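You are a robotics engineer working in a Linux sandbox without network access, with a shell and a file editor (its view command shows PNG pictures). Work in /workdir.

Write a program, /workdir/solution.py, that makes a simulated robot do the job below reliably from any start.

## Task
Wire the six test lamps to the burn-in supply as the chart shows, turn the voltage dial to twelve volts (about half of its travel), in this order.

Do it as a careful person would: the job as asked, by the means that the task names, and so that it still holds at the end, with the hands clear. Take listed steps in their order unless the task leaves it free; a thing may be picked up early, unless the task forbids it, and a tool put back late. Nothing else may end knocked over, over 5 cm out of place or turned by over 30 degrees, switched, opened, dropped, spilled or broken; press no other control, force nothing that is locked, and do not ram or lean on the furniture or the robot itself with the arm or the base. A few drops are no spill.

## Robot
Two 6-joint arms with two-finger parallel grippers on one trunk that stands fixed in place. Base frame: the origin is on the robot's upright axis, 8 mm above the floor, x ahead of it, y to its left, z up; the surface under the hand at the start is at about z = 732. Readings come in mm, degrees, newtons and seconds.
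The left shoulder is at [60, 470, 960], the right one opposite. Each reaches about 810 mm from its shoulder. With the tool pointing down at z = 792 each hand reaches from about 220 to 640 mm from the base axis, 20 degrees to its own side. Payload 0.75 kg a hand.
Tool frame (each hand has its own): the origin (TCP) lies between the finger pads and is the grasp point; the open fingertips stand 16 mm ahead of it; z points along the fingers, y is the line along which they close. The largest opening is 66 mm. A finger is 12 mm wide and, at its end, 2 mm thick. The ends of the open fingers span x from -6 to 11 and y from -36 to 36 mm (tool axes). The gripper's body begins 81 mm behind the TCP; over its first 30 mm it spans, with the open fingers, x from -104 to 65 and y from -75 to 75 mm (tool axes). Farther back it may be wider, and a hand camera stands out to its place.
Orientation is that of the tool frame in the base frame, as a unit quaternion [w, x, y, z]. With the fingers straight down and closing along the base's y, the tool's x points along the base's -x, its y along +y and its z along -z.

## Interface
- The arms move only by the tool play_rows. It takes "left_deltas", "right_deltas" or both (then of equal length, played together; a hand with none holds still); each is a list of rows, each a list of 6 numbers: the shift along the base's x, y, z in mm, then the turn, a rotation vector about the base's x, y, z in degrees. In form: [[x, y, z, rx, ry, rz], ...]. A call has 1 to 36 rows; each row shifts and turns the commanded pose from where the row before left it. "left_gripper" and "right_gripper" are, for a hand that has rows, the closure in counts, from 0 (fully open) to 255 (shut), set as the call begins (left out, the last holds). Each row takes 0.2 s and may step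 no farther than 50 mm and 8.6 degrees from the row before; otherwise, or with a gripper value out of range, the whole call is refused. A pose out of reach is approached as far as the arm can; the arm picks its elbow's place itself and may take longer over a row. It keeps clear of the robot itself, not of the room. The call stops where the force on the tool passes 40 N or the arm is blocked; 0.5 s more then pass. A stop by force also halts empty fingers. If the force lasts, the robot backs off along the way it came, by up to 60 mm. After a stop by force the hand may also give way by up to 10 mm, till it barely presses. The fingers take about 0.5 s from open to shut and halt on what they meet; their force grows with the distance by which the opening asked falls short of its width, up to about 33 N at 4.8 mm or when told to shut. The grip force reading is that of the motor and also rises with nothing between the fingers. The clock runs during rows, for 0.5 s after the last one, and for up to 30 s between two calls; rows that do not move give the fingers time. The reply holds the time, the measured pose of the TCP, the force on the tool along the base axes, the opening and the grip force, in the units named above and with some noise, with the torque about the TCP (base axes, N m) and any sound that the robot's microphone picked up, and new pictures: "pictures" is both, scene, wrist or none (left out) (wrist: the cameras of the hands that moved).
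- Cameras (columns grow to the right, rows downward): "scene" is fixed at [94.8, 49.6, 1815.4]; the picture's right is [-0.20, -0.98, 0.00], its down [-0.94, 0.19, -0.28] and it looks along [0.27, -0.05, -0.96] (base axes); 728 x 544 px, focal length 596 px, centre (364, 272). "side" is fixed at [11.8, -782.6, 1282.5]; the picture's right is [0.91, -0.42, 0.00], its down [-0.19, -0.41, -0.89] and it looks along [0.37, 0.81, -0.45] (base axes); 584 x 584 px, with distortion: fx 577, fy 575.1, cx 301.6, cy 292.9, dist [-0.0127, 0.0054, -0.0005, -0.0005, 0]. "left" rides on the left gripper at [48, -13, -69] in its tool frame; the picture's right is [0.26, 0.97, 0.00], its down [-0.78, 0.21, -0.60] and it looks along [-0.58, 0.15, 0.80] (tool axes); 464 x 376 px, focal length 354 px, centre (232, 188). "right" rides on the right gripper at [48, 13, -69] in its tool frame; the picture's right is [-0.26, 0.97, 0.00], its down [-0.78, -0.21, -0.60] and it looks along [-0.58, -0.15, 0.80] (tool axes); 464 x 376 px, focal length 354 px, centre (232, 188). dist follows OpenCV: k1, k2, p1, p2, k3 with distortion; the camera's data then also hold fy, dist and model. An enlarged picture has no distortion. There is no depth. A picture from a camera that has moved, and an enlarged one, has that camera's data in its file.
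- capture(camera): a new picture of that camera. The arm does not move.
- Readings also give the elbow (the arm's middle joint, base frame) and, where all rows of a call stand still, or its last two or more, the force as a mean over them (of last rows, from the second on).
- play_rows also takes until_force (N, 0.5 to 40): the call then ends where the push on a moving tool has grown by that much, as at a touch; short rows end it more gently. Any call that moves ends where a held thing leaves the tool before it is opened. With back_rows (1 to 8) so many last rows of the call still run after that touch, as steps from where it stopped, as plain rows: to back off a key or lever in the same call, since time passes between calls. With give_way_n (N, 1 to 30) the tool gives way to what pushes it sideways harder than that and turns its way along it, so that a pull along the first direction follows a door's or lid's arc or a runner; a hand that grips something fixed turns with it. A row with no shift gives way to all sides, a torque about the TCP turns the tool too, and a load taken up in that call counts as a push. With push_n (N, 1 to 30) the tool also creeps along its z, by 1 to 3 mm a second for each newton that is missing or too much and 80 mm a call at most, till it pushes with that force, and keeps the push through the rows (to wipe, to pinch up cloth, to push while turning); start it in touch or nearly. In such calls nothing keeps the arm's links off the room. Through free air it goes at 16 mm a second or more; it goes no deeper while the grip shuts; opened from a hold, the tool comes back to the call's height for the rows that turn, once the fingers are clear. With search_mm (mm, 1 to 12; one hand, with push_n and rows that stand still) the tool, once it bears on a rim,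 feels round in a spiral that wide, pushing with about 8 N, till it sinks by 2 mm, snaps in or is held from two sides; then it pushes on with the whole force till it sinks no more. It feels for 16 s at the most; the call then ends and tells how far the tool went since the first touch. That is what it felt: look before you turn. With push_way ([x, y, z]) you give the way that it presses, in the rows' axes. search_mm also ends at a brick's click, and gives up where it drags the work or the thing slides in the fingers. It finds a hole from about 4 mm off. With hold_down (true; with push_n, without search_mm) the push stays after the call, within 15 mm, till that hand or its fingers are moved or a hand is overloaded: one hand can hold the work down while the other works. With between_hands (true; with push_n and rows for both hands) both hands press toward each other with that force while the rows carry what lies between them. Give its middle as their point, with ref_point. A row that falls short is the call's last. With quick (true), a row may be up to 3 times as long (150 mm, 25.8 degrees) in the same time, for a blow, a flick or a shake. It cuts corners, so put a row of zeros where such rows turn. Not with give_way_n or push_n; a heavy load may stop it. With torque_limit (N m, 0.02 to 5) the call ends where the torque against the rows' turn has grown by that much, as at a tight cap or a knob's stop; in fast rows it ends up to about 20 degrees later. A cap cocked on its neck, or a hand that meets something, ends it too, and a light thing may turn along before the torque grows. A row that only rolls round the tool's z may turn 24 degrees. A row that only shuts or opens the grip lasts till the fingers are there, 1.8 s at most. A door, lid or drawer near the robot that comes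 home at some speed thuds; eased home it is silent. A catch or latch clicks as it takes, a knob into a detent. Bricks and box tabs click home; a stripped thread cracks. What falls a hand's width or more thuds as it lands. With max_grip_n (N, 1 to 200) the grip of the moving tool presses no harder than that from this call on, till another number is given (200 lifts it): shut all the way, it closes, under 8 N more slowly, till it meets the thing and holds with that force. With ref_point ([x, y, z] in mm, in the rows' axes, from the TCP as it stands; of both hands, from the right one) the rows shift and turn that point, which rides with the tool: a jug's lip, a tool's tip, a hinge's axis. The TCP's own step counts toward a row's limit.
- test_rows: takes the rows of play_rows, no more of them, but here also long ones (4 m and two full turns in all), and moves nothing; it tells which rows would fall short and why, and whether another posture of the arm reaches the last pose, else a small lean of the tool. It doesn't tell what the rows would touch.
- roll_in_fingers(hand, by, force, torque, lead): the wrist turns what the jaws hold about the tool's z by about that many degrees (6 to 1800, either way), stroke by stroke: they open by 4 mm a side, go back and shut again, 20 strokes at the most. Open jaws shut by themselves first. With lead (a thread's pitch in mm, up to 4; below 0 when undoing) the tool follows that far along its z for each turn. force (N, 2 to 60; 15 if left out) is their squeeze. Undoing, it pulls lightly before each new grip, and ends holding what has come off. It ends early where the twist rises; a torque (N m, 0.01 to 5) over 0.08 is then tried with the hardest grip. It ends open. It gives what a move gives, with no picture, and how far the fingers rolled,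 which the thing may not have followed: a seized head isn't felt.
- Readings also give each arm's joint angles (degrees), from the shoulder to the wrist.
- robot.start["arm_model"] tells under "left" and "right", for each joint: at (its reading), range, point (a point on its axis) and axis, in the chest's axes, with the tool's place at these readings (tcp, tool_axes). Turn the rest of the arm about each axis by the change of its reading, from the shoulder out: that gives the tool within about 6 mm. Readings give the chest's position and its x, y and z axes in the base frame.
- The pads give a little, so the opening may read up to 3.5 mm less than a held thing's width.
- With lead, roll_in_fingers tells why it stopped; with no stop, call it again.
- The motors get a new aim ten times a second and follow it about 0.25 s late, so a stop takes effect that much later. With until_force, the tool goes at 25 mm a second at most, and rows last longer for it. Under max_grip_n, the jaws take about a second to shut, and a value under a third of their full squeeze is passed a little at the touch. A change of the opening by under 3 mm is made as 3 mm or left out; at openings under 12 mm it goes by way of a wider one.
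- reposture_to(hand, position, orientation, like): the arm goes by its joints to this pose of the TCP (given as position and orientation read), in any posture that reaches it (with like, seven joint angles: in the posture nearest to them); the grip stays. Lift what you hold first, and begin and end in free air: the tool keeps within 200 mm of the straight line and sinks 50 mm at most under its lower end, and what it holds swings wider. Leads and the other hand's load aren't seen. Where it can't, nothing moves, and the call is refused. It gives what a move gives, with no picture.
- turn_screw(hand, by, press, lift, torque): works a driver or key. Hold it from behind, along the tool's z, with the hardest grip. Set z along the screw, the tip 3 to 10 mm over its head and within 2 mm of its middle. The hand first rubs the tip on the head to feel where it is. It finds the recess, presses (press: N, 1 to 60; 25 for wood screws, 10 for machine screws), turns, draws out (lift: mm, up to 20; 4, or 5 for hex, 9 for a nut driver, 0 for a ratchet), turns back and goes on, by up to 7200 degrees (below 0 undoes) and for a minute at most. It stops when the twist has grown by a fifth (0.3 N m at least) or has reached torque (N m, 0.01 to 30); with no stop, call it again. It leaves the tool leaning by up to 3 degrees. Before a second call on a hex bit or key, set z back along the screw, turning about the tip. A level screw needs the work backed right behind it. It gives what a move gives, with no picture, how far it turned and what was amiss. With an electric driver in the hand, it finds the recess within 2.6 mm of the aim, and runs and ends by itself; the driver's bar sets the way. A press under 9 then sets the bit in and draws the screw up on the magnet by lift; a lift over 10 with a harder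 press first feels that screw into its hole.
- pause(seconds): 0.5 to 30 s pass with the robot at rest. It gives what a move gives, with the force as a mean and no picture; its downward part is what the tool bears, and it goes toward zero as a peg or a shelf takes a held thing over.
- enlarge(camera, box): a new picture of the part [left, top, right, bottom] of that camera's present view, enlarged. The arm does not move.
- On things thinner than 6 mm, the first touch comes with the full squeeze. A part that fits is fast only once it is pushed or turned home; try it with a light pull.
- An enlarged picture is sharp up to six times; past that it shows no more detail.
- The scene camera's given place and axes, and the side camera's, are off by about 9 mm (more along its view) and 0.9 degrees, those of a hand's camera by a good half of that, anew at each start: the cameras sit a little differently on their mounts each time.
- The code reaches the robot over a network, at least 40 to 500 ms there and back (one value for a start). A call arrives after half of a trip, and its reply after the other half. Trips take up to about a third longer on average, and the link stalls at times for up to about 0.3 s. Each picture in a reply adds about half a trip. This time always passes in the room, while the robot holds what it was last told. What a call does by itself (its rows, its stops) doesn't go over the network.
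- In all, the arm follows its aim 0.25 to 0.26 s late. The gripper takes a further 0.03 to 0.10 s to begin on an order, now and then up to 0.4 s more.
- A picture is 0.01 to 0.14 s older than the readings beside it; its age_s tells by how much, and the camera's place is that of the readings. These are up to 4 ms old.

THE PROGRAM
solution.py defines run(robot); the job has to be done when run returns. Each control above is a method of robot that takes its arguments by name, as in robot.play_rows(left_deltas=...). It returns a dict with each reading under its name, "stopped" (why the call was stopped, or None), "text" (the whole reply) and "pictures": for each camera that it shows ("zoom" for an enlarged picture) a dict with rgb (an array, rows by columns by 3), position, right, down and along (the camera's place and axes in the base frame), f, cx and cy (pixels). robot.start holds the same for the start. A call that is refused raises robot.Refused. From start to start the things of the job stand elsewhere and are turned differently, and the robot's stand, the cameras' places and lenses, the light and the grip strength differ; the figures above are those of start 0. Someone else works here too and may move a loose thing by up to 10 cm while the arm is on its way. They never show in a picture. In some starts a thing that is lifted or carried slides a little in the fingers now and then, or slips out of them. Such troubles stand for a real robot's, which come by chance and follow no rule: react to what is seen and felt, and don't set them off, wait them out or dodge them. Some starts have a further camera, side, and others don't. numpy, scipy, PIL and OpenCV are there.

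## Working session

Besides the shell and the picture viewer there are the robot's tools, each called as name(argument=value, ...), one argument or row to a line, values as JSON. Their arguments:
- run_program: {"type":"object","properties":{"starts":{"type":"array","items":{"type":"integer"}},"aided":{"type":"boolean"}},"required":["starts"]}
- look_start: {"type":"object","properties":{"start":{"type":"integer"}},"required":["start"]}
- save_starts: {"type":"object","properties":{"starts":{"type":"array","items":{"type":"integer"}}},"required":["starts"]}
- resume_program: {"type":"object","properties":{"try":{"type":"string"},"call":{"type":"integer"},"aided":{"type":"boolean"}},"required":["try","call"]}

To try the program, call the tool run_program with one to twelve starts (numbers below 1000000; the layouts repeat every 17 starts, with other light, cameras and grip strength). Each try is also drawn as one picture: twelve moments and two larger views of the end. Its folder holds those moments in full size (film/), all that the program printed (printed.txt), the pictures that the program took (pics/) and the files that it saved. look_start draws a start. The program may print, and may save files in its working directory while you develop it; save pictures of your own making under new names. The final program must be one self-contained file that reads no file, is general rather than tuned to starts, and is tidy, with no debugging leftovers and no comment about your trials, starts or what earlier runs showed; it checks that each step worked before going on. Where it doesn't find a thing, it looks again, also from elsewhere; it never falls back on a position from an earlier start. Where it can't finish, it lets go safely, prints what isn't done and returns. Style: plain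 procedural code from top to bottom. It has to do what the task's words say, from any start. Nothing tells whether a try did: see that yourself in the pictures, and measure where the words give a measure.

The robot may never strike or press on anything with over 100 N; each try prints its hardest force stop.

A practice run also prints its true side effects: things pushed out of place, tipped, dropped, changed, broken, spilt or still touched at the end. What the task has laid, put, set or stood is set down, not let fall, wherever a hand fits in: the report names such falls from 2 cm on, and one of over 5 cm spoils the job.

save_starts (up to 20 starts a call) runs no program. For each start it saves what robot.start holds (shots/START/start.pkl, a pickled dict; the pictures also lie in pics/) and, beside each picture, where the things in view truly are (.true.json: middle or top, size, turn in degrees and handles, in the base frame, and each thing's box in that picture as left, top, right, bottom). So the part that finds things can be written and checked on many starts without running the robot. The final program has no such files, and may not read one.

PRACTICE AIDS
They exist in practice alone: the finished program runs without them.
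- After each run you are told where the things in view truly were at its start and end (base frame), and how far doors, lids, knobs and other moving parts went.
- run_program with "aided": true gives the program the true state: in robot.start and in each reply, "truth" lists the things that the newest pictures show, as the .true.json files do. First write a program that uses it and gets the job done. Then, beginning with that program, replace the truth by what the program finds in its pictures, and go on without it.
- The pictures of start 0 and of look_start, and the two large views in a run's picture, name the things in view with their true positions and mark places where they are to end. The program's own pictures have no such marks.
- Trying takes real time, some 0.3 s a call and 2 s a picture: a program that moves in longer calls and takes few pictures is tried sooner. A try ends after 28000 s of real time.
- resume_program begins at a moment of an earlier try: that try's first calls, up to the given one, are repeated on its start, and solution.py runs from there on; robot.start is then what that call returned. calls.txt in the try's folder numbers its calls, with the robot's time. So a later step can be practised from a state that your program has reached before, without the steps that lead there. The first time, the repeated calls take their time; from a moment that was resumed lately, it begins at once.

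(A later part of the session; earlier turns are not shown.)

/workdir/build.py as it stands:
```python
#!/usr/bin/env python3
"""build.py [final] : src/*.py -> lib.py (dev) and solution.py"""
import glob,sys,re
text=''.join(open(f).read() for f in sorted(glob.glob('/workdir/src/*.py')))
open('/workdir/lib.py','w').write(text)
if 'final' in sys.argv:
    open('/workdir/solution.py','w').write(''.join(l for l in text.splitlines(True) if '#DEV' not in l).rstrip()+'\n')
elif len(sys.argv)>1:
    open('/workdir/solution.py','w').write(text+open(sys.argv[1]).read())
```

```bash
cd /workdir && cat src/e_start.py src/f_plan.py
```

```text
# ---------------------------------------------------------------- getting to know the place

def make_job(robot):
    arms = [make_arm(robot.start, "left", 1), make_arm(robot.start, "right", -1)]
    return SimpleNamespace(robot=robot, reply=robot.start, arms=arms, bench=np.zeros(4), rough_bench=None,
                           unknowns=np.zeros(4 + 2 * len(ERROR_SPREAD)), scene_pose=None,
                           wired={}, loose={}, cover={}, setbacks={name: 0 for name in SOCKET_Y})


def park(job, arms):
    """Lifts these arms and folds them back, out of the scene camera's way."""
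    paths = []
    for arm in arms:
        rest = inverse_kinematics(arm, frame((30, arm.side * 170, 1060), attitude(-90 * arm.side, 0)))
        lifted = kinematics(arm, arm.joints)
        lifted[2, 3] = max(lifted[2, 3], job.bench[2] + 130)
        path = route(arm, arm.joints, inverse_kinematics(arm, lifted), 40)
        paths.append((arm, path + route(arm, path[-1], rest, 45)))
    play(job, paths)


def scene_view(job):
    picture = job.robot.capture(camera="scene")["pictures"]["scene"]
    return make_view(picture, reported_pose(picture) if job.scene_pose is None else job.scene_pose)


def locate_rig(job):
    """Finds the rig with the scene camera, and that camera's true pose from the rig."""
    view = scene_view(job)
    score, x, y, yaw = find_supply(view)
    reported, view.pose = view.pose, inv(frame((x, y, 740), spin(2, yaw))) @ view.pose
    parts = [enlarge(job, "scene", view, grid([-20, 120], [y - 165, y + 165], [0, 90])) for y in (290, 0, -290)]
    fit = fit_camera(parts, rig_edges(place(view.pose)), np.array([50, 0, BOX_TOP]), (15, .015),
                     (10, 7, 5, 3, 2, 2))
    if score < .6 or not is_sound(fit):
        return False
    bench = reported @ inv(fit.pose)
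    job.scene_pose = fit.pose
    job.bench = job.rough_bench = np.r_[place(bench), heading(bench)]
    return True


def track_rig(views, pivot):
    return fit_camera(views, rig_edges(place(views[0].pose)), pivot, (8, .03), (6, 4, 3, 2, 1.5, 1.5))


def search_rig(view, pivot):
    """Fits a hand camera to the rig when its pose may be far off."""
    edges = rig_edges(place(view.pose))
    fits = [fit_camera([reposed(view, pose)], edges, pivot, (15, .06), (12, 10, 8, 5, 3, 2, 1.5))
            for pose in (view.pose, *likely_turns(view))]
    best = max(fits, key=lambda fit: fit.agreeing * (1.15 if fit is fits[0] else 1))
    return track_rig([reposed(view, best.pose)], best.pivot)


def calibrate_arms(job):
    """Shows the rig to both hand cameras from several sides."""
    views = {arm.name: [] for arm in job.arms}
    for x, y, z, yaw, tilt in ((-170, 130, 185, -15, 15), (-140, 220, 140, 0, 10), (-110, 350, 80, -45, 20),
                               (-60, 260, 60, 0, 12), (-100, 200, 70, 45, 25), (-90, 120, 60, -10, 35)):
        paths = []
        for arm in job.arms:
            poses = frame((x, arm.side * y + job.bench[1] * -.5, z),
                          attitude(arm.side * yaw, tilt - np.array([0, 8, 16, 24])))
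            pose = poses[np.minimum(comfort(joints_for(job, arm, poses)), 5).argmax()]
            paths.append((arm, path_through(job, arm, [pose])))
        play(job, paths, rest=2)
        for arm in job.arms:
            view = hand_view(job, arm)
            fit = search_rig(view, place(tool_pose(job, arm)))
            views[arm.name].append(view)
            note('cal', arm.name, fit.agreeing, fit.found, difference(view.pose, fit.pose) * D6)  #DEV
            if is_sound(fit):
                arm.sightings.append(sighting(fit, arm.joints, (.4, .002)))
        calibrate(job)
    for arm in job.arms:
        own = reposed(views[arm.name][0], arm.mount)
        own.rgb, own.clear = np.max([view.rgb for view in views[arm.name]], 0), np.ones_like(own.clear)
        fit = fit_camera([own], finger_edges(arm.width), np.zeros(3), (6, .01), (12, 10, 7, 4, 2, 1, 1), 1)
        note('fingers', fit.agreeing, difference(camera_mount(arm), fit.pose) * D6)  #DEV
        if is_sound(fit):
            arm.finger_fit = sighting(fit, None, (.15, .008))
    calibrate(job)
    note('bench', job.bench * [1, 1, 1, 57.3], [arm.error[:6] * 57.3 for arm in job.arms])  #DEV
    return all(len(arm.sightings) >= 4 for arm in job.arms)


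# ---------------------------------------------------------------- planning

PICK_OPENING = 23.
STANDOFF = 26.


def finger_points(side, opening):
    return np.array([(x, side * (opening / 2 + y), -up) for up in (0, 10, 20, 32, 48, 66)
                     for x in (-5.1 - .39 * up, 5.1 + .33 * up) for y in (.1 * up, 1.5 + .42 * up)])


def hand_points(opening):
    """Points on the hand's surface: fingers, rail, housing, bracket, camera and wrist."""
    return np.vstack([finger_points(-1, opening), finger_points(1, opening),
                      grid([-28, -3, 22], np.linspace(-76, 76, 7), [-89, -113]),
                      grid([-42, 15], [-30, 0, 30], [-113, -152]), grid([-117, -90, -63], [-24, 0, 24], [-111, -155]),
                      grid([27, 63], [-35, 0, 35], [-86, -109]), grid([-30, 30], [-35, 35], [-216])])


def box_distance(points, low, high):
    beyond = np.maximum(low - points, points - high)
    return norm(np.maximum(beyond, 0), axis=-1) + np.minimum(beyond.max(-1), 0)


def clearance(job, poses, opening=PICK_OPENING):
    """For each pose of the tool, the room between the hand and the rig, the wired plugs or the robot's stand."""
    local = hand_points(opening)
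    points = transform(poses, local)
    holders = np.array([middle for middle, _ in FACES[1:]])
    at_holder = points - holders[np.abs(points[..., 1:2] - holders).argmin(-1)][..., None] * Y
    lamp_radius = np.interp(points[..., 2], [100, 132], [15, 26])
    gaps = [box_distance(points, [0, -140, -50], [100, 140, BOX_TOP]),
            box_distance(at_holder, [0, -33, -50], [66, 33, BOX_TOP]),
            np.maximum(np.hypot(points[..., 0] - 33, at_holder[..., 1]) - lamp_radius, points[..., 2] - 138) - 2,
            box_distance(transform(bench_pose(job), points), [-300, -600, 0], [190, 600, 840]),
            np.where(local[:, 2] < -60, points[..., 2] - 10, 100)]
    gaps += [box_distance(points, [-45, SOCKET_Y[name] - 7, 35], [0, SOCKET_Y[name] + 7, 49]) for name in job.wired]
    return np.min(gaps, 0).min(-1)


def strain(job, arm, poses, opening=PICK_OPENING):
    """A cost for each pose of the tool: nought if it is easy, infinite if it is out of reach or collides."""
    ease = comfort(joints_for(job, arm, poses))
    room = np.zeros(ease.shape)
    room[ease > 0] = clearance(job, poses[ease > 0], opening)
    return np.where(room > 2, 10 * ramp(ease, 18, 0) ** 2 + 8 * ramp(room, 9, 2), np.inf)


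def socket_pose(name, gap, roll=0.):
    """A plug's pose with its pin this far before a socket."""
    return frame((-PIN_END - gap, SOCKET_Y[name], SOCKET_Z), spin(0, np.radians(roll)))


def grip_pose(tilt, back, rise=0.):
    """The tool in a plug's frame, with the fingers crossing its axis this far behind its middle."""
    angle = np.radians(tilt)
    depth = 5.3 - rise - 5.1 * np.abs(np.sin(angle))
    return frame(np.stack([depth * np.tan(angle) - back, 0 * depth, -depth], -1), attitude(0, tilt))


def raised(pose):
    """The tool's pose for travelling, above the leads and away from the rig."""
    return frame(np.maximum(np.minimum(place(pose), [-95, 999, 999]), [-999, -999, 72]), pose[..., :3, :3])


def covered(job, points, colours):
    """How much of the leads of these colours the last survey showed at these points."""
    plan = np.max([job.cover[colour] for colour in colours], 0)
    return sample(plan, points[..., 1::-1] - [PLAN_Y[0], PLAN_X[0]])


def insertion_costs(job, arm, name, grips):
    """For each grip, the cost of its easiest way into a socket, and the roll about the pin for it."""
    rolls = arm.side * np.array([0, -8, -16, -24, -32, 10, 20])
    costs = .25 * np.abs(rolls)
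    for gap in (-11, STANDOFF):
        costs = costs + strain(job, arm, socket_pose(name, gap, rolls) @ grips[..., None, :, :])
    return costs.min(-1), rolls[costs.argmin(-1)]


def grasp_options(job, arm, colour, plug, backs):
    """Ways for an arm to take a lying plug, each with its grip, the tool's pose and a cost."""
    tilts, backs = grid(range(10, 50, 5), backs).T
    rolls = np.array([0, -7, 7, -14, 14, -21, 21, -28, 28, -35, 35])[:, None]
    others = [other for other in CHART if other != colour]
    beside = grid(range(-6, 7, 2), [-13, -11, -9, 9, 11, 13], [-3]) + place(grip_pose(tilts, backs))[:, None] * X
    across = grid(range(-8, 9, 2), [-3, 0, 3], [7]) - backs[:, None, None] * X
    hemmed = ramp(covered(job, transform(plug, beside), others).mean(1), .01, .06)
    crossed = ramp(covered(job, transform(plug, across), others).mean(1), .02, .2)
    grips = grip_pose(tilts, backs, 3.6 * hemmed)
    tools = plug @ frame(rotation=spin(0, np.radians(rolls))) @ grips
    costs = strain(job, arm, tools) + strain(job, arm, raised(tools)) + .4 * np.abs(rolls)
    costs += .15 * np.abs(tilts - 18) + .8 * np.abs(backs - 5) + hemmed * (4 + .3 * tilts) + 40 * crossed
    best = costs.argmin(0)
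    return SimpleNamespace(grips=grips, rolls=rolls[best, 0], costs=costs.min(0))


def plan_wiring(job, colour, plug, name):
    """The best way to take a lying plug straight to a socket; its cost is infinite if there is none."""
    plans = []
    for arm in job.arms:
        options = grasp_options(job, arm, colour, plug, [5, 8, 1])
        costs = options.costs + insertion_costs(job, arm, name, options.grips)[0]
        best = costs.argmin()
        plans.append(SimpleNamespace(cost=costs[best], arm=arm, colour=colour, plug=plug, socket=name, spot=None,
                                     grip=options.grips[best], roll=options.rolls[best]))
    return min(plans, key=lambda plan: plan.cost)


def plan_relay(job, colour, plug, name):
    """The best way to lay a plug on a free spot from where it can be wired."""
    x, y, yaw = grid([-115, -135, -155, -175], range(-420, 421, 30), [-60, -30, 0, 30, 60]).T
    spots = frame(np.c_[x, y, np.full(len(x), PLUG_HALF[2])], spin(2, np.radians(yaw)))
    costs = .03 * np.abs(y - SOCKET_Y[name]) + .03 * np.abs(y - plug[1, 3]) + .05 * np.abs(yaw)
    costs += 120 * covered(job, transform(spots, grid(range(-20, 25, 3), range(-12, 13, 3), [0])), CHART).mean(1)
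    for other in (other for plugs in job.loose.values() for other in plugs):
        costs += 30 * ramp(norm(place(spots) - place(other), axis=1), 90, 30)
    for end in set(CHART[colour]) & set(job.wired):
        costs[np.hypot(x, y - SOCKET_Y[end]) > 400] = np.inf
    grips = grip_pose(np.arange(15, 45, 5), 5)
    costs += np.min([strain(job, arm, spots[:, None] @ grips[np.isfinite(wiring)]).min(1, initial=np.inf)
                     + wiring.min() for arm in job.arms for wiring in insertion_costs(job, arm, name, grips)[:1]], 0)
    plans = []
    for arm in job.arms:
        options = grasp_options(job, arm, colour, plug, [5, 9, -2, -8])
        for best in np.argsort(options.costs)[:4]:
            totals = options.costs[best] + costs + strain(job, arm, spots @ options.grips[best])
            plans.append(SimpleNamespace(cost=totals.min() + 30, arm=arm, colour=colour, plug=plug, socket=name,
                                         spot=spots[totals.argmin()], grip=options.grips[best],
                                         roll=options.rolls[best]))
    return min(plans, key=lambda plan: plan.cost)


def plan_next(job):
    """The next thing to do with a loose plug, or None; plugs that wiring would hem in come first."""
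    ranked = []
    for colour, plugs in job.loose.items():
        names = sorted(set(CHART[colour]) - set(job.wired), key=SOCKET_Y.get)
        if len(plugs) < len(names) and plugs and plugs[0][1, 0] > 0:
            names = names[1:]
        for plug, name in zip(sorted(plugs, key=lambda pose: pose[1, 3]), names):
            plan = plan_wiring(job, colour, plug, name)
            if plan.cost > 40:
                plan = min(plan, plan_relay(job, colour, plug, name), key=lambda option: option.cost)
            hemmed_in = sum(ramp(abs(other[1, 3] - SOCKET_Y[name]), 150, 70) * ramp(other[0, 3], -150, -70)
                            for others in job.loose.values() for other in others if other is not plug)
            ranked.append((.3 * plan.cost + 40 * hemmed_in - .1 * plug[0, 3] + 8 * job.setbacks[name], plan))
    note('ranks', *[f"{p.colour}{p.socket}{'' if p.spot is None else '*'}:{p.cost:.0f}/{r:.0f}" for r, p in ranked])  #DEV
    rank, plan = min(ranked, key=lambda entry: entry[0], default=(np.inf, None))
    return plan if np.isfinite(rank) else None


def plan_look(job, arm, target, bearing, elevation, distance, avoid=None):
    """A pose from which the arm's camera sees a point between its open fingers, about as asked, or None."""
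    yaws, tilts, aims, distances = grid(bearing + np.arange(-45, 46, 10), range(0, 51, 10), [-12, 8, 28],
                                        distance * np.array([1, 1.2, 1.45, 1.75, 2.1, 2.5])).T
    axes, eye = attitude(yaws, tilts), place(camera_mount(arm))
    sights = (axes @ unit(-aims[:, None] * X - eye)[..., None])[..., 0]
    poses = frame(target - distances[:, None] * sights - axes @ eye, axes)
    costs = (((np.degrees(np.arctan2(sights[:, 1], sights[:, 0])) - bearing) / 7) ** 2
             + ((np.degrees(np.arcsin(-sights[:, 2])) - elevation) / 4) ** 2 + 8 * distances / distance)
    usable = np.flatnonzero((poses[:, 2, 3] > 60) & (comfort(joints_for(job, arm, poses)) > 0))
    usable = usable[np.argsort(costs[usable])[:400]]
    costs = costs[usable] + strain(job, arm, poses[usable], 66)
    for pose in poses[usable[np.argsort(costs)[:np.isfinite(costs).sum()]]]:
        if avoid is None or norm(transform(pose, hand_points(66))[:, None] - avoid, axis=2).min() > 55:
            return pose
    return None
```

```bash
cd /workdir && cat src/g_skill.py src/z_run.py
```

```text
# ---------------------------------------------------------------- looking over the bench

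PLAN_X, PLAN_Y = np.arange(-260., 0), np.arange(-620., 620)


def hide_wired(job, view):
    for name in job.wired:
        hide(view, transform(socket_pose(name, -10), grid([-26, 14], [-9, 9], [-9, 9])))
    return view


def survey(job, views):
    """Notes where the loose plugs lie and what the leads cover; tells how many plugs were not found."""
    points = grid(PLAN_X, PLAN_Y, [4]).reshape(len(PLAN_X), -1, 3)
    pixels = [project(hide_wired(job, view), points) for view in views]
    missing = 0
    for colour, ends in CHART.items():
        images = [likeness(view, colour) for view in views]
        job.cover[colour] = np.max([sample(image * view.clear, at) for view, image, at in zip(views, images, pixels)], 0)
        wanted = len(set(ends) - set(job.wired))
        found = [plug for view, image in zip(views, images) if wanted for plug in spot_plugs(view, image)]
        plugs = job.loose[colour] = []
        for match, pose in sorted(found, key=lambda plug: -plug[0]):
            if match > .58 and len(plugs) < wanted and all(norm(place(pose) - place(other)) > 22 for other in plugs):
                plugs.append(pose)
                if match < .78: note('weak', colour, match, pp(pose)[:4])  #DEV
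        missing += wanted - len(plugs)
    return missing


def scene_tiles(job):
    view = scene_view(job)
    return [enlarge(job, "scene", view, grid([-275, 10], [y - 190, y + 190], [0])) for y in (330, 0, -330)]


# ---------------------------------------------------------------- handling plugs

def refine_calibration(job, arm, views, pivot):
    """Learns from the rig in these views of a hand camera, and corrects their pose."""
    fit = track_rig([hide_wired(job, view) for view in views], pivot)
    note('  rig', arm.name, fit.agreeing, fit.found, fit.pivot - pivot, np.sqrt(np.diag(fit.covariance))[:3])  #DEV
    if is_sound(fit):
        arm.sightings.append(sighting(fit, arm.joints, (.4, .002)))
        calibrate(job)
        for view in views:
            view.pose = tool_pose(job, arm) @ camera_mount(arm)


def lying_look(view, colour):
    return view, np.dstack([2 * likeness(view, colour), tone(view, colour)])


def holds_plug(arm):
    return 10.5 < arm.width < 14


def retreat(job, arm):
    """Lets go and lifts the hand away."""
    nudge(job, arm, -arm.lead)
    set_opening(job, arm, max(PICK_OPENING, arm.width + 6))
    pose = tool_pose(job, arm) @ frame(-25 * Z)
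    move(job, arm, pose, raised(pose), step=20)


def pick(job, plan):
    """Looks at the plug from two sides, grips it and lifts it; gives its pose in the tool's frame, or None."""
    arm, colour = plan.arm, plan.colour
    yaw = np.degrees(heading(plan.plug))
    bearing = min((-40 * arm.side, 0, 40 * arm.side), key=lambda way: abs(np.cos(np.radians(way - yaw))) + abs(way) / 300)
    lookout = plan_look(job, arm, place(plan.plug), bearing, 50, 165)
    if lookout is None or move(job, arm, shifted(lookout, 50 * Z), lookout, opening=66):
        return None
    view = hand_view(job, arm)
    refine_calibration(job, arm, [view], place(plan.plug))
    looks = [lying_look(view, colour)]
    plug, match = fit_plug(looks, plan.plug, [4, 4, 0, 0, 0, .1])
    note('  side', match * 100, pp(inv(plan.plug) @ plug)); draw('side', view, plug, plan.plug)  #DEV
    if match[0] < .3:
        return None

    grasp = frame(rotation=spin(0, np.radians(plan.roll))) @ plan.grip
    above = plug @ grasp @ frame(-32 * Z)
    if move(job, arm, raised(above), above, opening=PICK_OPENING + 6):
        return None
    looks.append(lying_look(hand_view(job, arm), colour))
    keep('pick', looks=[v for v, _ in looks], plug=plug, scene=plan.plug, colour=colour)  #DEV
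    plug, match = fit_plug(looks, plug, [3, 3, 2.5, .1, .1, .1])
    note('  both', match * 100, pp(inv(plan.plug) @ plug)); draw('pre', looks[1][0], plug, plan.plug)  #DEV
    if match.min() < .25:
        return None

    if plug[2, 2] > np.cos(.09):
        plug = frame(place(plug), spin(2, heading(plug)))
    target = plug @ grasp
    lowest = transform(target, grid([-5.1, 5.1], [-PICK_OPENING / 2 - 1, PICK_OPENING / 2 + 1], [0]))[:, 2].min()
    target = shifted(target, max(0, min(plug[2, 3] - PLUG_HALF[2], 2) - 1 - lowest) * Z)
    if move(job, arm, target @ frame(-17 * Z), opening=PICK_OPENING) or move(job, arm, target @ frame(-6 * Z), step=6):
        return None
    move(job, arm, target)
    settle(job, arm, target, tolerance=1.3, tries=2)
    note('  at', difference(target, tool_pose(job, arm)) * D6, arm.width)  #DEV
    set_opening(job, arm, 0)
    held = inv(tool_pose(job, arm)) @ plug
    pitch = np.arctan2(-held[2, 0], held[0, 0])
    clear = shifted(tool_pose(job, arm), 22 * Z - 14 * plug[:3, 0])
    note('  width', arm.width)  #DEV
    if not holds_plug(arm) or move(job, arm, clear, raised(clear), step=20) or not holds_plug(arm):
        return None
    return frame(place(held) * [1, 0, 1], spin(1, pitch))


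def lay_down(job, arm, held, spot):
    """Sets the held plug on the bench and lets go."""
    target = spot @ inv(held)
    if not move(job, arm, raised(tool_pose(job, arm)), raised(target), shifted(target, 15 * Z), step=25):
        move(job, arm, shifted(target, Z), step=6)
    retreat(job, arm)


def measure_held(job, arm, helper, colour, name, held):
    """The held plug's pose in the tool's frame as the socket sees it, or None.

    The hand's own camera tells how far to the side of the socket the fingers are; the helper's
    camera tells the plug's height, depth and pitch.
    """
    socket = np.array([0, SOCKET_Y[name], SOCKET_Z])
    tool = tool_pose(job, arm)
    own = hide_wired(job, hand_view(job, arm))
    hide(own, transform(tool @ held, grid([-24, 16], [-7, 7], [-7, 7.5])))
    own_fit = fit_camera([own], rig_edges(place(own.pose)), socket, (1.5, .006), (4, 3, 2, 1.5, 1))
    sight = unit(socket - place(own.pose))
    miss = own_fit.pivot - socket
    seen_tool = shifted(tool, (miss[1] - miss[0] * sight[1] / sight[0]) * Y)

    wide = hand_view(job, helper)
    close = hide_fingers(helper, enlarge(job, helper.name, wide, socket + grid([-78, 6], [-12, 12], [-18, 20])))
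    for view in (wide, close):
        hide_wired(job, view)
        for side in (-1, 1):
            hide(view, transform(seen_tool, finger_points(side, arm.width) * [1.15, 1, 1] + Z))
    plug_view = reposed(close, None)
    plug_view.clear = close.clear.copy()
    for view in (wide, close):
        hide(view, transform(tool, grid([-45, 63], [-78, 78], [-70, -160])))
        hide(view, transform(tool @ held, grid([-24, 25], [-7, 7], [-7, 7])))
    fit = fit_camera([wide, close], rig_edges(place(wide.pose)), socket, (3, .012), (5, 3, 2, 1.5, 1))
    plug_view.pose = fit.pose
    plug, match = fit_plug([(plug_view, tone(close, colour))], seen_tool @ held, [3, 0, 2.5, 0, .12, 0])
    keep('held', own=own, wide=wide, close=plug_view, tool=tool, seen=seen_tool, held=held, colour=colour, name=name, plug=plug)  #DEV
    note('  own', own_fit.agreeing, own_fit.found, miss, 'obs', fit.agreeing, fit.found, fit.pivot - socket, 'plug', match * 100, pp(inv(tool @ held) @ plug))  #DEV
    draw('obs', plug_view, plug, tool @ held); draw('own', reposed(own, own_fit.pose), plug)  #DEV
    return inv(tool) @ plug if is_sound(fit) and match[0] > .2 else None


def push_home(job, arm, pin, mouth):
    """Brings the pin to the socket's mouth and pushes it in straight; tells whether it snapped home.

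    The arm gives under load, so each joint's aim is led by its share of the push, and what the pin
    strays sideways is taken back. On the rim the pin feels round for the hole with a light push.
    """
    for gap in (19, 13, 8, 4, 1):
        if move(job, arm, shifted(mouth, -gap * X) @ inv(pin)):
            return False
    feel = [radius * np.array([0, np.cos(angle), np.sin(angle)])
            for radius, count in ((0, 2), (1.2, 6), (2.2, 6)) for angle in np.arange(count) * 2 * np.pi / count]
    aim, advance, push, inside = mouth, 2.5, 0., False
    for _ in range(32):
        now = tool_pose(job, arm) @ pin
        note('    pin', difference(mouth, now) * D6, arm.force.round(), push, job.reply.get('heard') or '')  #DEV
        if "snap" in (job.reply.get("heard") or ""):
            return True
        if now[0, 3] > 3 and not inside:
            aim, inside = frame(place(now), mouth[:3, :3]), True
        more = min(1.8 * (2.5 - advance), (42 if inside else 6) - push)
        if advance < .6 and more < 1:
            if inside or not feel:
                return False
            aim = shifted(mouth, feel.pop(0))
        slopes = jacobian(job, arm, pin)
        step = np.r_[advance, .7 * difference(now, aim)[1:]]
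        if nudge(job, arm, np.linalg.solve(slopes, step) + GIVE * slopes[0] * more) or not holds_plug(arm):
            return "snap" in (job.reply.get("heard") or "")
        advance = np.clip((tool_pose(job, arm) @ pin)[0, 3] - now[0, 3], -1, 2.5)
        push += more
    return False


def insert(job, plan, held):
    """Takes the held plug to its socket and seats it, with the other hand's camera watching."""
    arm, name = plan.arm, plan.socket
    helper = next(other for other in job.arms if other is not arm)
    for _ in range(4):
        cost, roll = insertion_costs(job, arm, name, inv(held))
        waiting = shifted(socket_pose(name, STANDOFF, roll) @ inv(held), 3.5 * arm.side * Y)
        hand = transform(np.array([waiting, shifted(waiting, 36 * X)]), hand_points(PICK_OPENING)).reshape(-1, 3)
        lookout = plan_look(job, helper, place(socket_pose(name, 0)), 62 * arm.side, 24, 180, hand)
        note('  insert', cost, roll, None if lookout is None else place(lookout))  #DEV
        if lookout is None:
            break
        way = [waiting] if norm(place(waiting) - place(tool_pose(job, arm))) < 30 else [raised(waiting), waiting]
        if move(job, arm, *way, step=25) or move(job, helper, lookout, opening=66) or not holds_plug(arm):
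            break
        measured = measure_held(job, arm, helper, plan.colour, name, held)
        if measured is None:
            break
        held, pin = measured, measured @ frame(PIN_END * X)
        seated = socket_pose(name, -10, roll) @ inv(held)
        if clearance(job, seated, 13) < 0 or comfort(joints_for(job, arm, seated)) < -5:
            break
        if push_home(job, arm, pin, socket_pose(name, 0, roll) @ frame(PIN_END * X)):
            retreat(job, arm)
            job.wired[name] = plan.colour
            return True
        nudge(job, arm, -arm.lead)
        for gap in (-2, 8):
            move(job, arm, shifted(tool_pose(job, arm), min(-5, -gap - (tool_pose(job, arm) @ pin)[0, 3]) * X))
    park(job, [helper])
    if holds_plug(arm):
        lay_down(job, arm, held, frame((-130, tool_pose(job, arm)[1, 3], PLUG_HALF[2])))
    else:
        retreat(job, arm)
    return False


def wire_lamps(job):
    """Surveys the bench and moves one plug at a time, till all are in their sockets."""
    for _ in range(40):
        park(job, job.arms)
        save_job(job)  #DEV
        if len(job.wired) == len(SOCKET_Y):
            return True
        views = scene_tiles(job)
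        missing = survey(job, views)
        note('survey', ''.join(job.wired), 'missing', missing); keep('tiles', views=views, wired=job.wired); mosaic(views, job)  #DEV
        plan = plan_next(job)
        if plan is None or sum(job.setbacks.values()) > 6:
            return False
        note('PLAN', plan.colour, plan.socket, plan.arm.name, pp(plan.plug)[:4], 'tilt', tilt_of(plan.grip), place(plan.grip), 'roll', plan.roll, None if plan.spot is None else pp(plan.spot)[:4])  #DEV
        held = pick(job, plan)
        if held is None:
            retreat(job, plan.arm)
            job.setbacks[plan.socket] += 1
            note('FAILED pick')  #DEV
        elif plan.spot is not None:
            lay_down(job, plan.arm, held, plan.spot)
        elif not insert(job, plan, held):
            job.setbacks[plan.socket] += 1
            note('FAILED insert')  #DEV
    return False


def run(robot):
    robot = Counted(robot)  #DEV
    job = make_job(robot)
    park(job, job.arms)
    if locate_rig(job) and calibrate_arms(job):
        print(wire_lamps(job), job.wired)
```

```bash
cd /workdir && : > empty.py && python build.py empty.py && python -c "import solution"
```

```text
(no output)
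```

run_program(
  starts=[0,1,4,6],
)

```text
start 0: the program ran to its end; ended at 1219 s after 599 calls; force stops 5, the hardest at 48 N; side effects: none; picture: runs/012_start0/film.png
truly, at the start (base frame, mm): red lead middle [380.0, 93.0, 735.0]; red plug middle [390.0, 344.0, 739.0], turned -97.0 degrees; red plug middle [370.0, -158.0, 739.0], turned -35.0 degrees; yellow lead middle [326.0, -150.0, 736.0]; yellow plug middle [281.0, 96.0, 739.0], turned -5.0 degrees; yellow plug middle [369.0, -397.0, 739.0], turned -101.0 degrees; blue lead middle [432.0, -40.0, 735.0]; blue plug middle [436.0, 212.0, 739.0], turned -75.0 degrees; blue plug middle [426.0, -292.0, 739.0], turned -77.0 degrees; white lead middle [310.0, -115.0, 738.0]; white plug middle [319.0, 133.0, 739.0], turned -84.0 degrees; white plug middle [281.0, -363.0, 739.0], turned 175.0 degrees; green lead middle [335.0, -19.0, 735.0]; green plug middle [284.0, 228.0, 739.0], turned -10.0 degrees; green plug middle [380.0, -266.0, 739.0], turned -48.0 degrees; black lead middle [337.0, -43.0, 736.0]
truly, at the end (base frame, mm): red lead middle [377.0, 202.0, 747.0]; red plug middle [467.0, 362.0, 777.0], turned 85.0 degrees; red plug middle [461.0, 36.0, 778.0], turned -5.0 degrees; yellow lead middle [373.0, 74.0, 761.0]; yellow plug middle [464.0, 266.0, 777.0], turned -119.0 degrees; yellow plug middle [460.0, -49.0, 778.0], turned -17.0 degrees; blue lead middle [351.0, 93.0, 752.0]; blue plug middle [463.0, 172.0, 777.0], turned -17.0 degrees; blue plug middle [460.0, 76.0, 777.0], turned -90.0 degrees; white lead middle [348.0, -130.0, 752.0]; white plug middle [384.0, 12.0, 741.0], turned -111.0 degrees; white plug middle [457.0, -228.0, 777.0], turned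 -134.0 degrees; green lead middle [369.0, -170.0, 753.0]; green plug middle [459.0, -132.0, 777.0], turned 99.0 degrees; green plug middle [455.0, -323.0, 777.0], turned 95.0 degrees; black lead middle [384.0, -216.0, 759.0]
False {'C': 'blue', '1': 'blue', 'A': 'red', '2': 'red', '4': 'yellow', 'E': 'green', 'F': 'black', '5': 'black', 'D': 'white', '6': 'green', 'B': 'yellow'}

start 1: the program ran to its end; ended at 1207 s after 834 calls; force stops 9, the hardest at 40 N; side effects: none; picture: runs/012_start1/film.png
truly, at the start (base frame, mm): red lead middle [461.0, 173.0, 735.0]; red plug middle [439.0, 423.0, 738.0], turned -91.0 degrees; red plug middle [485.0, -77.0, 739.0], turned -88.0 degrees; yellow lead middle [309.0, 9.0, 735.0]; yellow plug middle [308.0, 261.0, 738.0], turned -63.0 degrees; yellow plug middle [310.0, -242.0, 738.0], turned -56.0 degrees; blue lead middle [476.0, 20.0, 736.0]; blue plug middle [473.0, 270.0, 738.0], turned -75.0 degrees; blue plug middle [468.0, -230.0, 738.0], turned -81.0 degrees; white lead middle [352.0, -95.0, 735.0]; white plug middle [342.0, 157.0, 738.0], turned -82.0 degrees; white plug middle [361.0, -347.0, 738.0], turned -49.0 degrees; green lead middle [453.0, 109.0, 737.0]; green plug middle [497.0, 340.0, 738.0], turned -44.0 degrees; green plug middle [440.0, -115.0, 738.0], turned -88.0 degrees; black lead middle [397.0, -35.0, 735.0]
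truly, at the end (base frame, mm): red lead middle [447.0, 221.0, 744.0]; red plug middle [515.0, 431.0, 777.0], turned 3.0 degrees; red plug middle [440.0, -29.0, 740.0], turned -99.0 degrees; yellow lead middle [348.0, 205.0, 743.0]; yellow plug middle [512.0, 337.0, 777.0], turned 5.0 degrees; yellow plug middle [385.0, 25.0, 738.0], turned -93.0 degrees; blue lead middle [441.0, 107.0, 764.0]; blue plug middle [508.0, 242.0, 777.0], turned -5.0 degrees; blue plug middle [505.0, 146.0, 777.0], turned -88.0 degrees; white lead middle [441.0, -5.0, 767.0]; white plug middle [501.0, 62.0, 776.0], turned 16.0 degrees; white plug middle [494.0, -157.0, 777.0], turned 174.0 degrees; green lead middle [423.0, -101.0, 750.0]; green plug middle [497.0, -62.0, 776.0], turned -92.0 degrees; green plug middle [491.0, -253.0, 777.0], turned -149.0 degrees; black lead middle [425.0, -148.0, 749.0]
False {'3': 'white', 'F': 'black', 'C': 'blue', 'E': 'green', 'A': 'red', 'D': 'white', 'B': 'yellow', '6': 'green', '5': 'black', '1': 'blue'}

start 4: the program ran to its end; ended at 901 s after 584 calls; force stops 9, the hardest at 42 N; side effects: none; picture: runs/012_start4/film.png
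truly, at the start (base frame, mm): red lead middle [306.0, 64.0, 746.0]; red plug middle [275.0, 313.0, 750.0], turned -79.0 degrees; red plug middle [336.0, -185.0, 750.0], turned -58.0 degrees; yellow lead middle [256.0, -132.0, 746.0]; yellow plug middle [234.0, 119.0, 750.0], turned -58.0 degrees; yellow plug middle [278.0, -383.0, 750.0], turned -52.0 degrees; blue lead middle [390.0, -29.0, 746.0]; blue plug middle [412.0, 222.0, 750.0], turned -91.0 degrees; blue plug middle [368.0, -280.0, 750.0], turned -95.0 degrees; white lead middle [351.0, -101.0, 747.0]; white plug middle [273.0, 131.0, 750.0], turned -80.0 degrees; white plug middle [401.0, -344.0, 750.0], turned 9.0 degrees; green lead middle [368.0, 119.0, 746.0]; green plug middle [350.0, 370.0, 750.0], turned -77.0 degrees; green plug middle [387.0, -132.0, 750.0], turned -85.0 degrees; black lead middle [276.0, -2.0, 746.0]
truly, at the end (base frame, mm): red lead middle [310.0, 85.0, 757.0]; red plug middle [270.0, 285.0, 750.0], turned 1.0 degrees; red plug middle [436.0, 84.0, 788.0], turned -88.0 degrees; yellow lead middle [272.0, -23.0, 756.0]; yellow plug middle [229.0, 143.0, 750.0], turned 56.0 degrees; yellow plug middle [438.0, 0.0, 789.0], turned -64.0 degrees; blue lead middle [362.0, 85.0, 775.0]; blue plug middle [434.0, 220.0, 788.0], turned 68.0 degrees; blue plug middle [436.0, 126.0, 788.0], turned 93.0 degrees; white lead middle [341.0, -110.0, 763.0]; white plug middle [437.0, 42.0, 789.0], turned 119.0 degrees; white plug middle [442.0, -179.0, 788.0], turned -117.0 degrees; green lead middle [349.0, -117.0, 755.0]; green plug middle [340.0, 8.0, 762.0], turned -99.0 degrees; green plug middle [443.0, -273.0, 788.0], turned -137.0 degrees; black lead middle [341.0, -199.0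, 763.0]
False {'C': 'blue', '1': 'blue', '2': 'red', '3': 'white', '4': 'yellow', 'E': 'green', 'D': 'white', 'F': 'black', '5': 'black'}

start 6: the program ran to its end; ended at 730 s after 476 calls; force stops 5, the hardest at 40 N; side effects: none; picture: runs/012_start6/film.png
truly, at the start (base frame, mm): red lead middle [353.0, 161.0, 742.0]; red plug middle [383.0, 411.0, 746.0], turned -113.0 degrees; red plug middle [322.0, -89.0, 746.0], turned -58.0 degrees; yellow lead middle [228.0, -70.0, 742.0]; yellow plug middle [244.0, 181.0, 746.0], turned -67.0 degrees; yellow plug middle [212.0, -322.0, 746.0], turned -60.0 degrees; blue lead middle [399.0, 23.0, 742.0]; blue plug middle [415.0, 275.0, 746.0], turned -77.0 degrees; blue plug middle [384.0, -228.0, 746.0], turned -79.0 degrees; white lead middle [251.0, -7.0, 742.0]; white plug middle [277.0, 244.0, 746.0], turned -93.0 degrees; white plug middle [225.0, -257.0, 746.0], turned -58.0 degrees; green lead middle [361.0, 66.0, 742.0]; green plug middle [383.0, 317.0, 746.0], turned -128.0 degrees; green plug middle [338.0, -185.0, 746.0], turned -49.0 degrees; black lead middle [289.0, -58.0, 742.0]
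truly, at the end (base frame, mm): red lead middle [357.0, 159.0, 779.0]; red plug middle [401.0, 304.0, 748.0], turned 48.0 degrees; red plug middle [422.0, 92.0, 785.0], turned 83.0 degrees; yellow lead middle [220.0, -70.0, 742.0]; yellow plug middle [244.0, 181.0, 746.0], turned -15.0 degrees; yellow plug middle [212.0, -322.0, 746.0], turned 137.0 degrees; blue lead middle [391.0, 120.0, 786.0]; blue plug middle [434.0, 230.0, 784.0], turned 153.0 degrees; blue plug middle [426.0, 135.0, 784.0], turned -96.0 degrees; white lead middle [261.0, -38.0, 755.0]; white plug middle [418.0, 50.0, 784.0], turned -41.0 degrees; white plug middle [225.0, -260.0, 746.0], turned 163.0 degrees; green lead middle [371.0, -73.0, 782.0]; green plug middle [407.0, -73.0, 785.0], turned -108.0 degrees; green plug middle [391.0, -262.0, 785.0], turned -109.0 degrees; black lead middle [350.0, -147.0, 774.0]
False {'2': 'red', '5': 'black', '3': 'white', '1': 'blue', 'E': 'green', 'A': 'red', '6': 'green', 'F': 'black', 'C': 'blue'}
```

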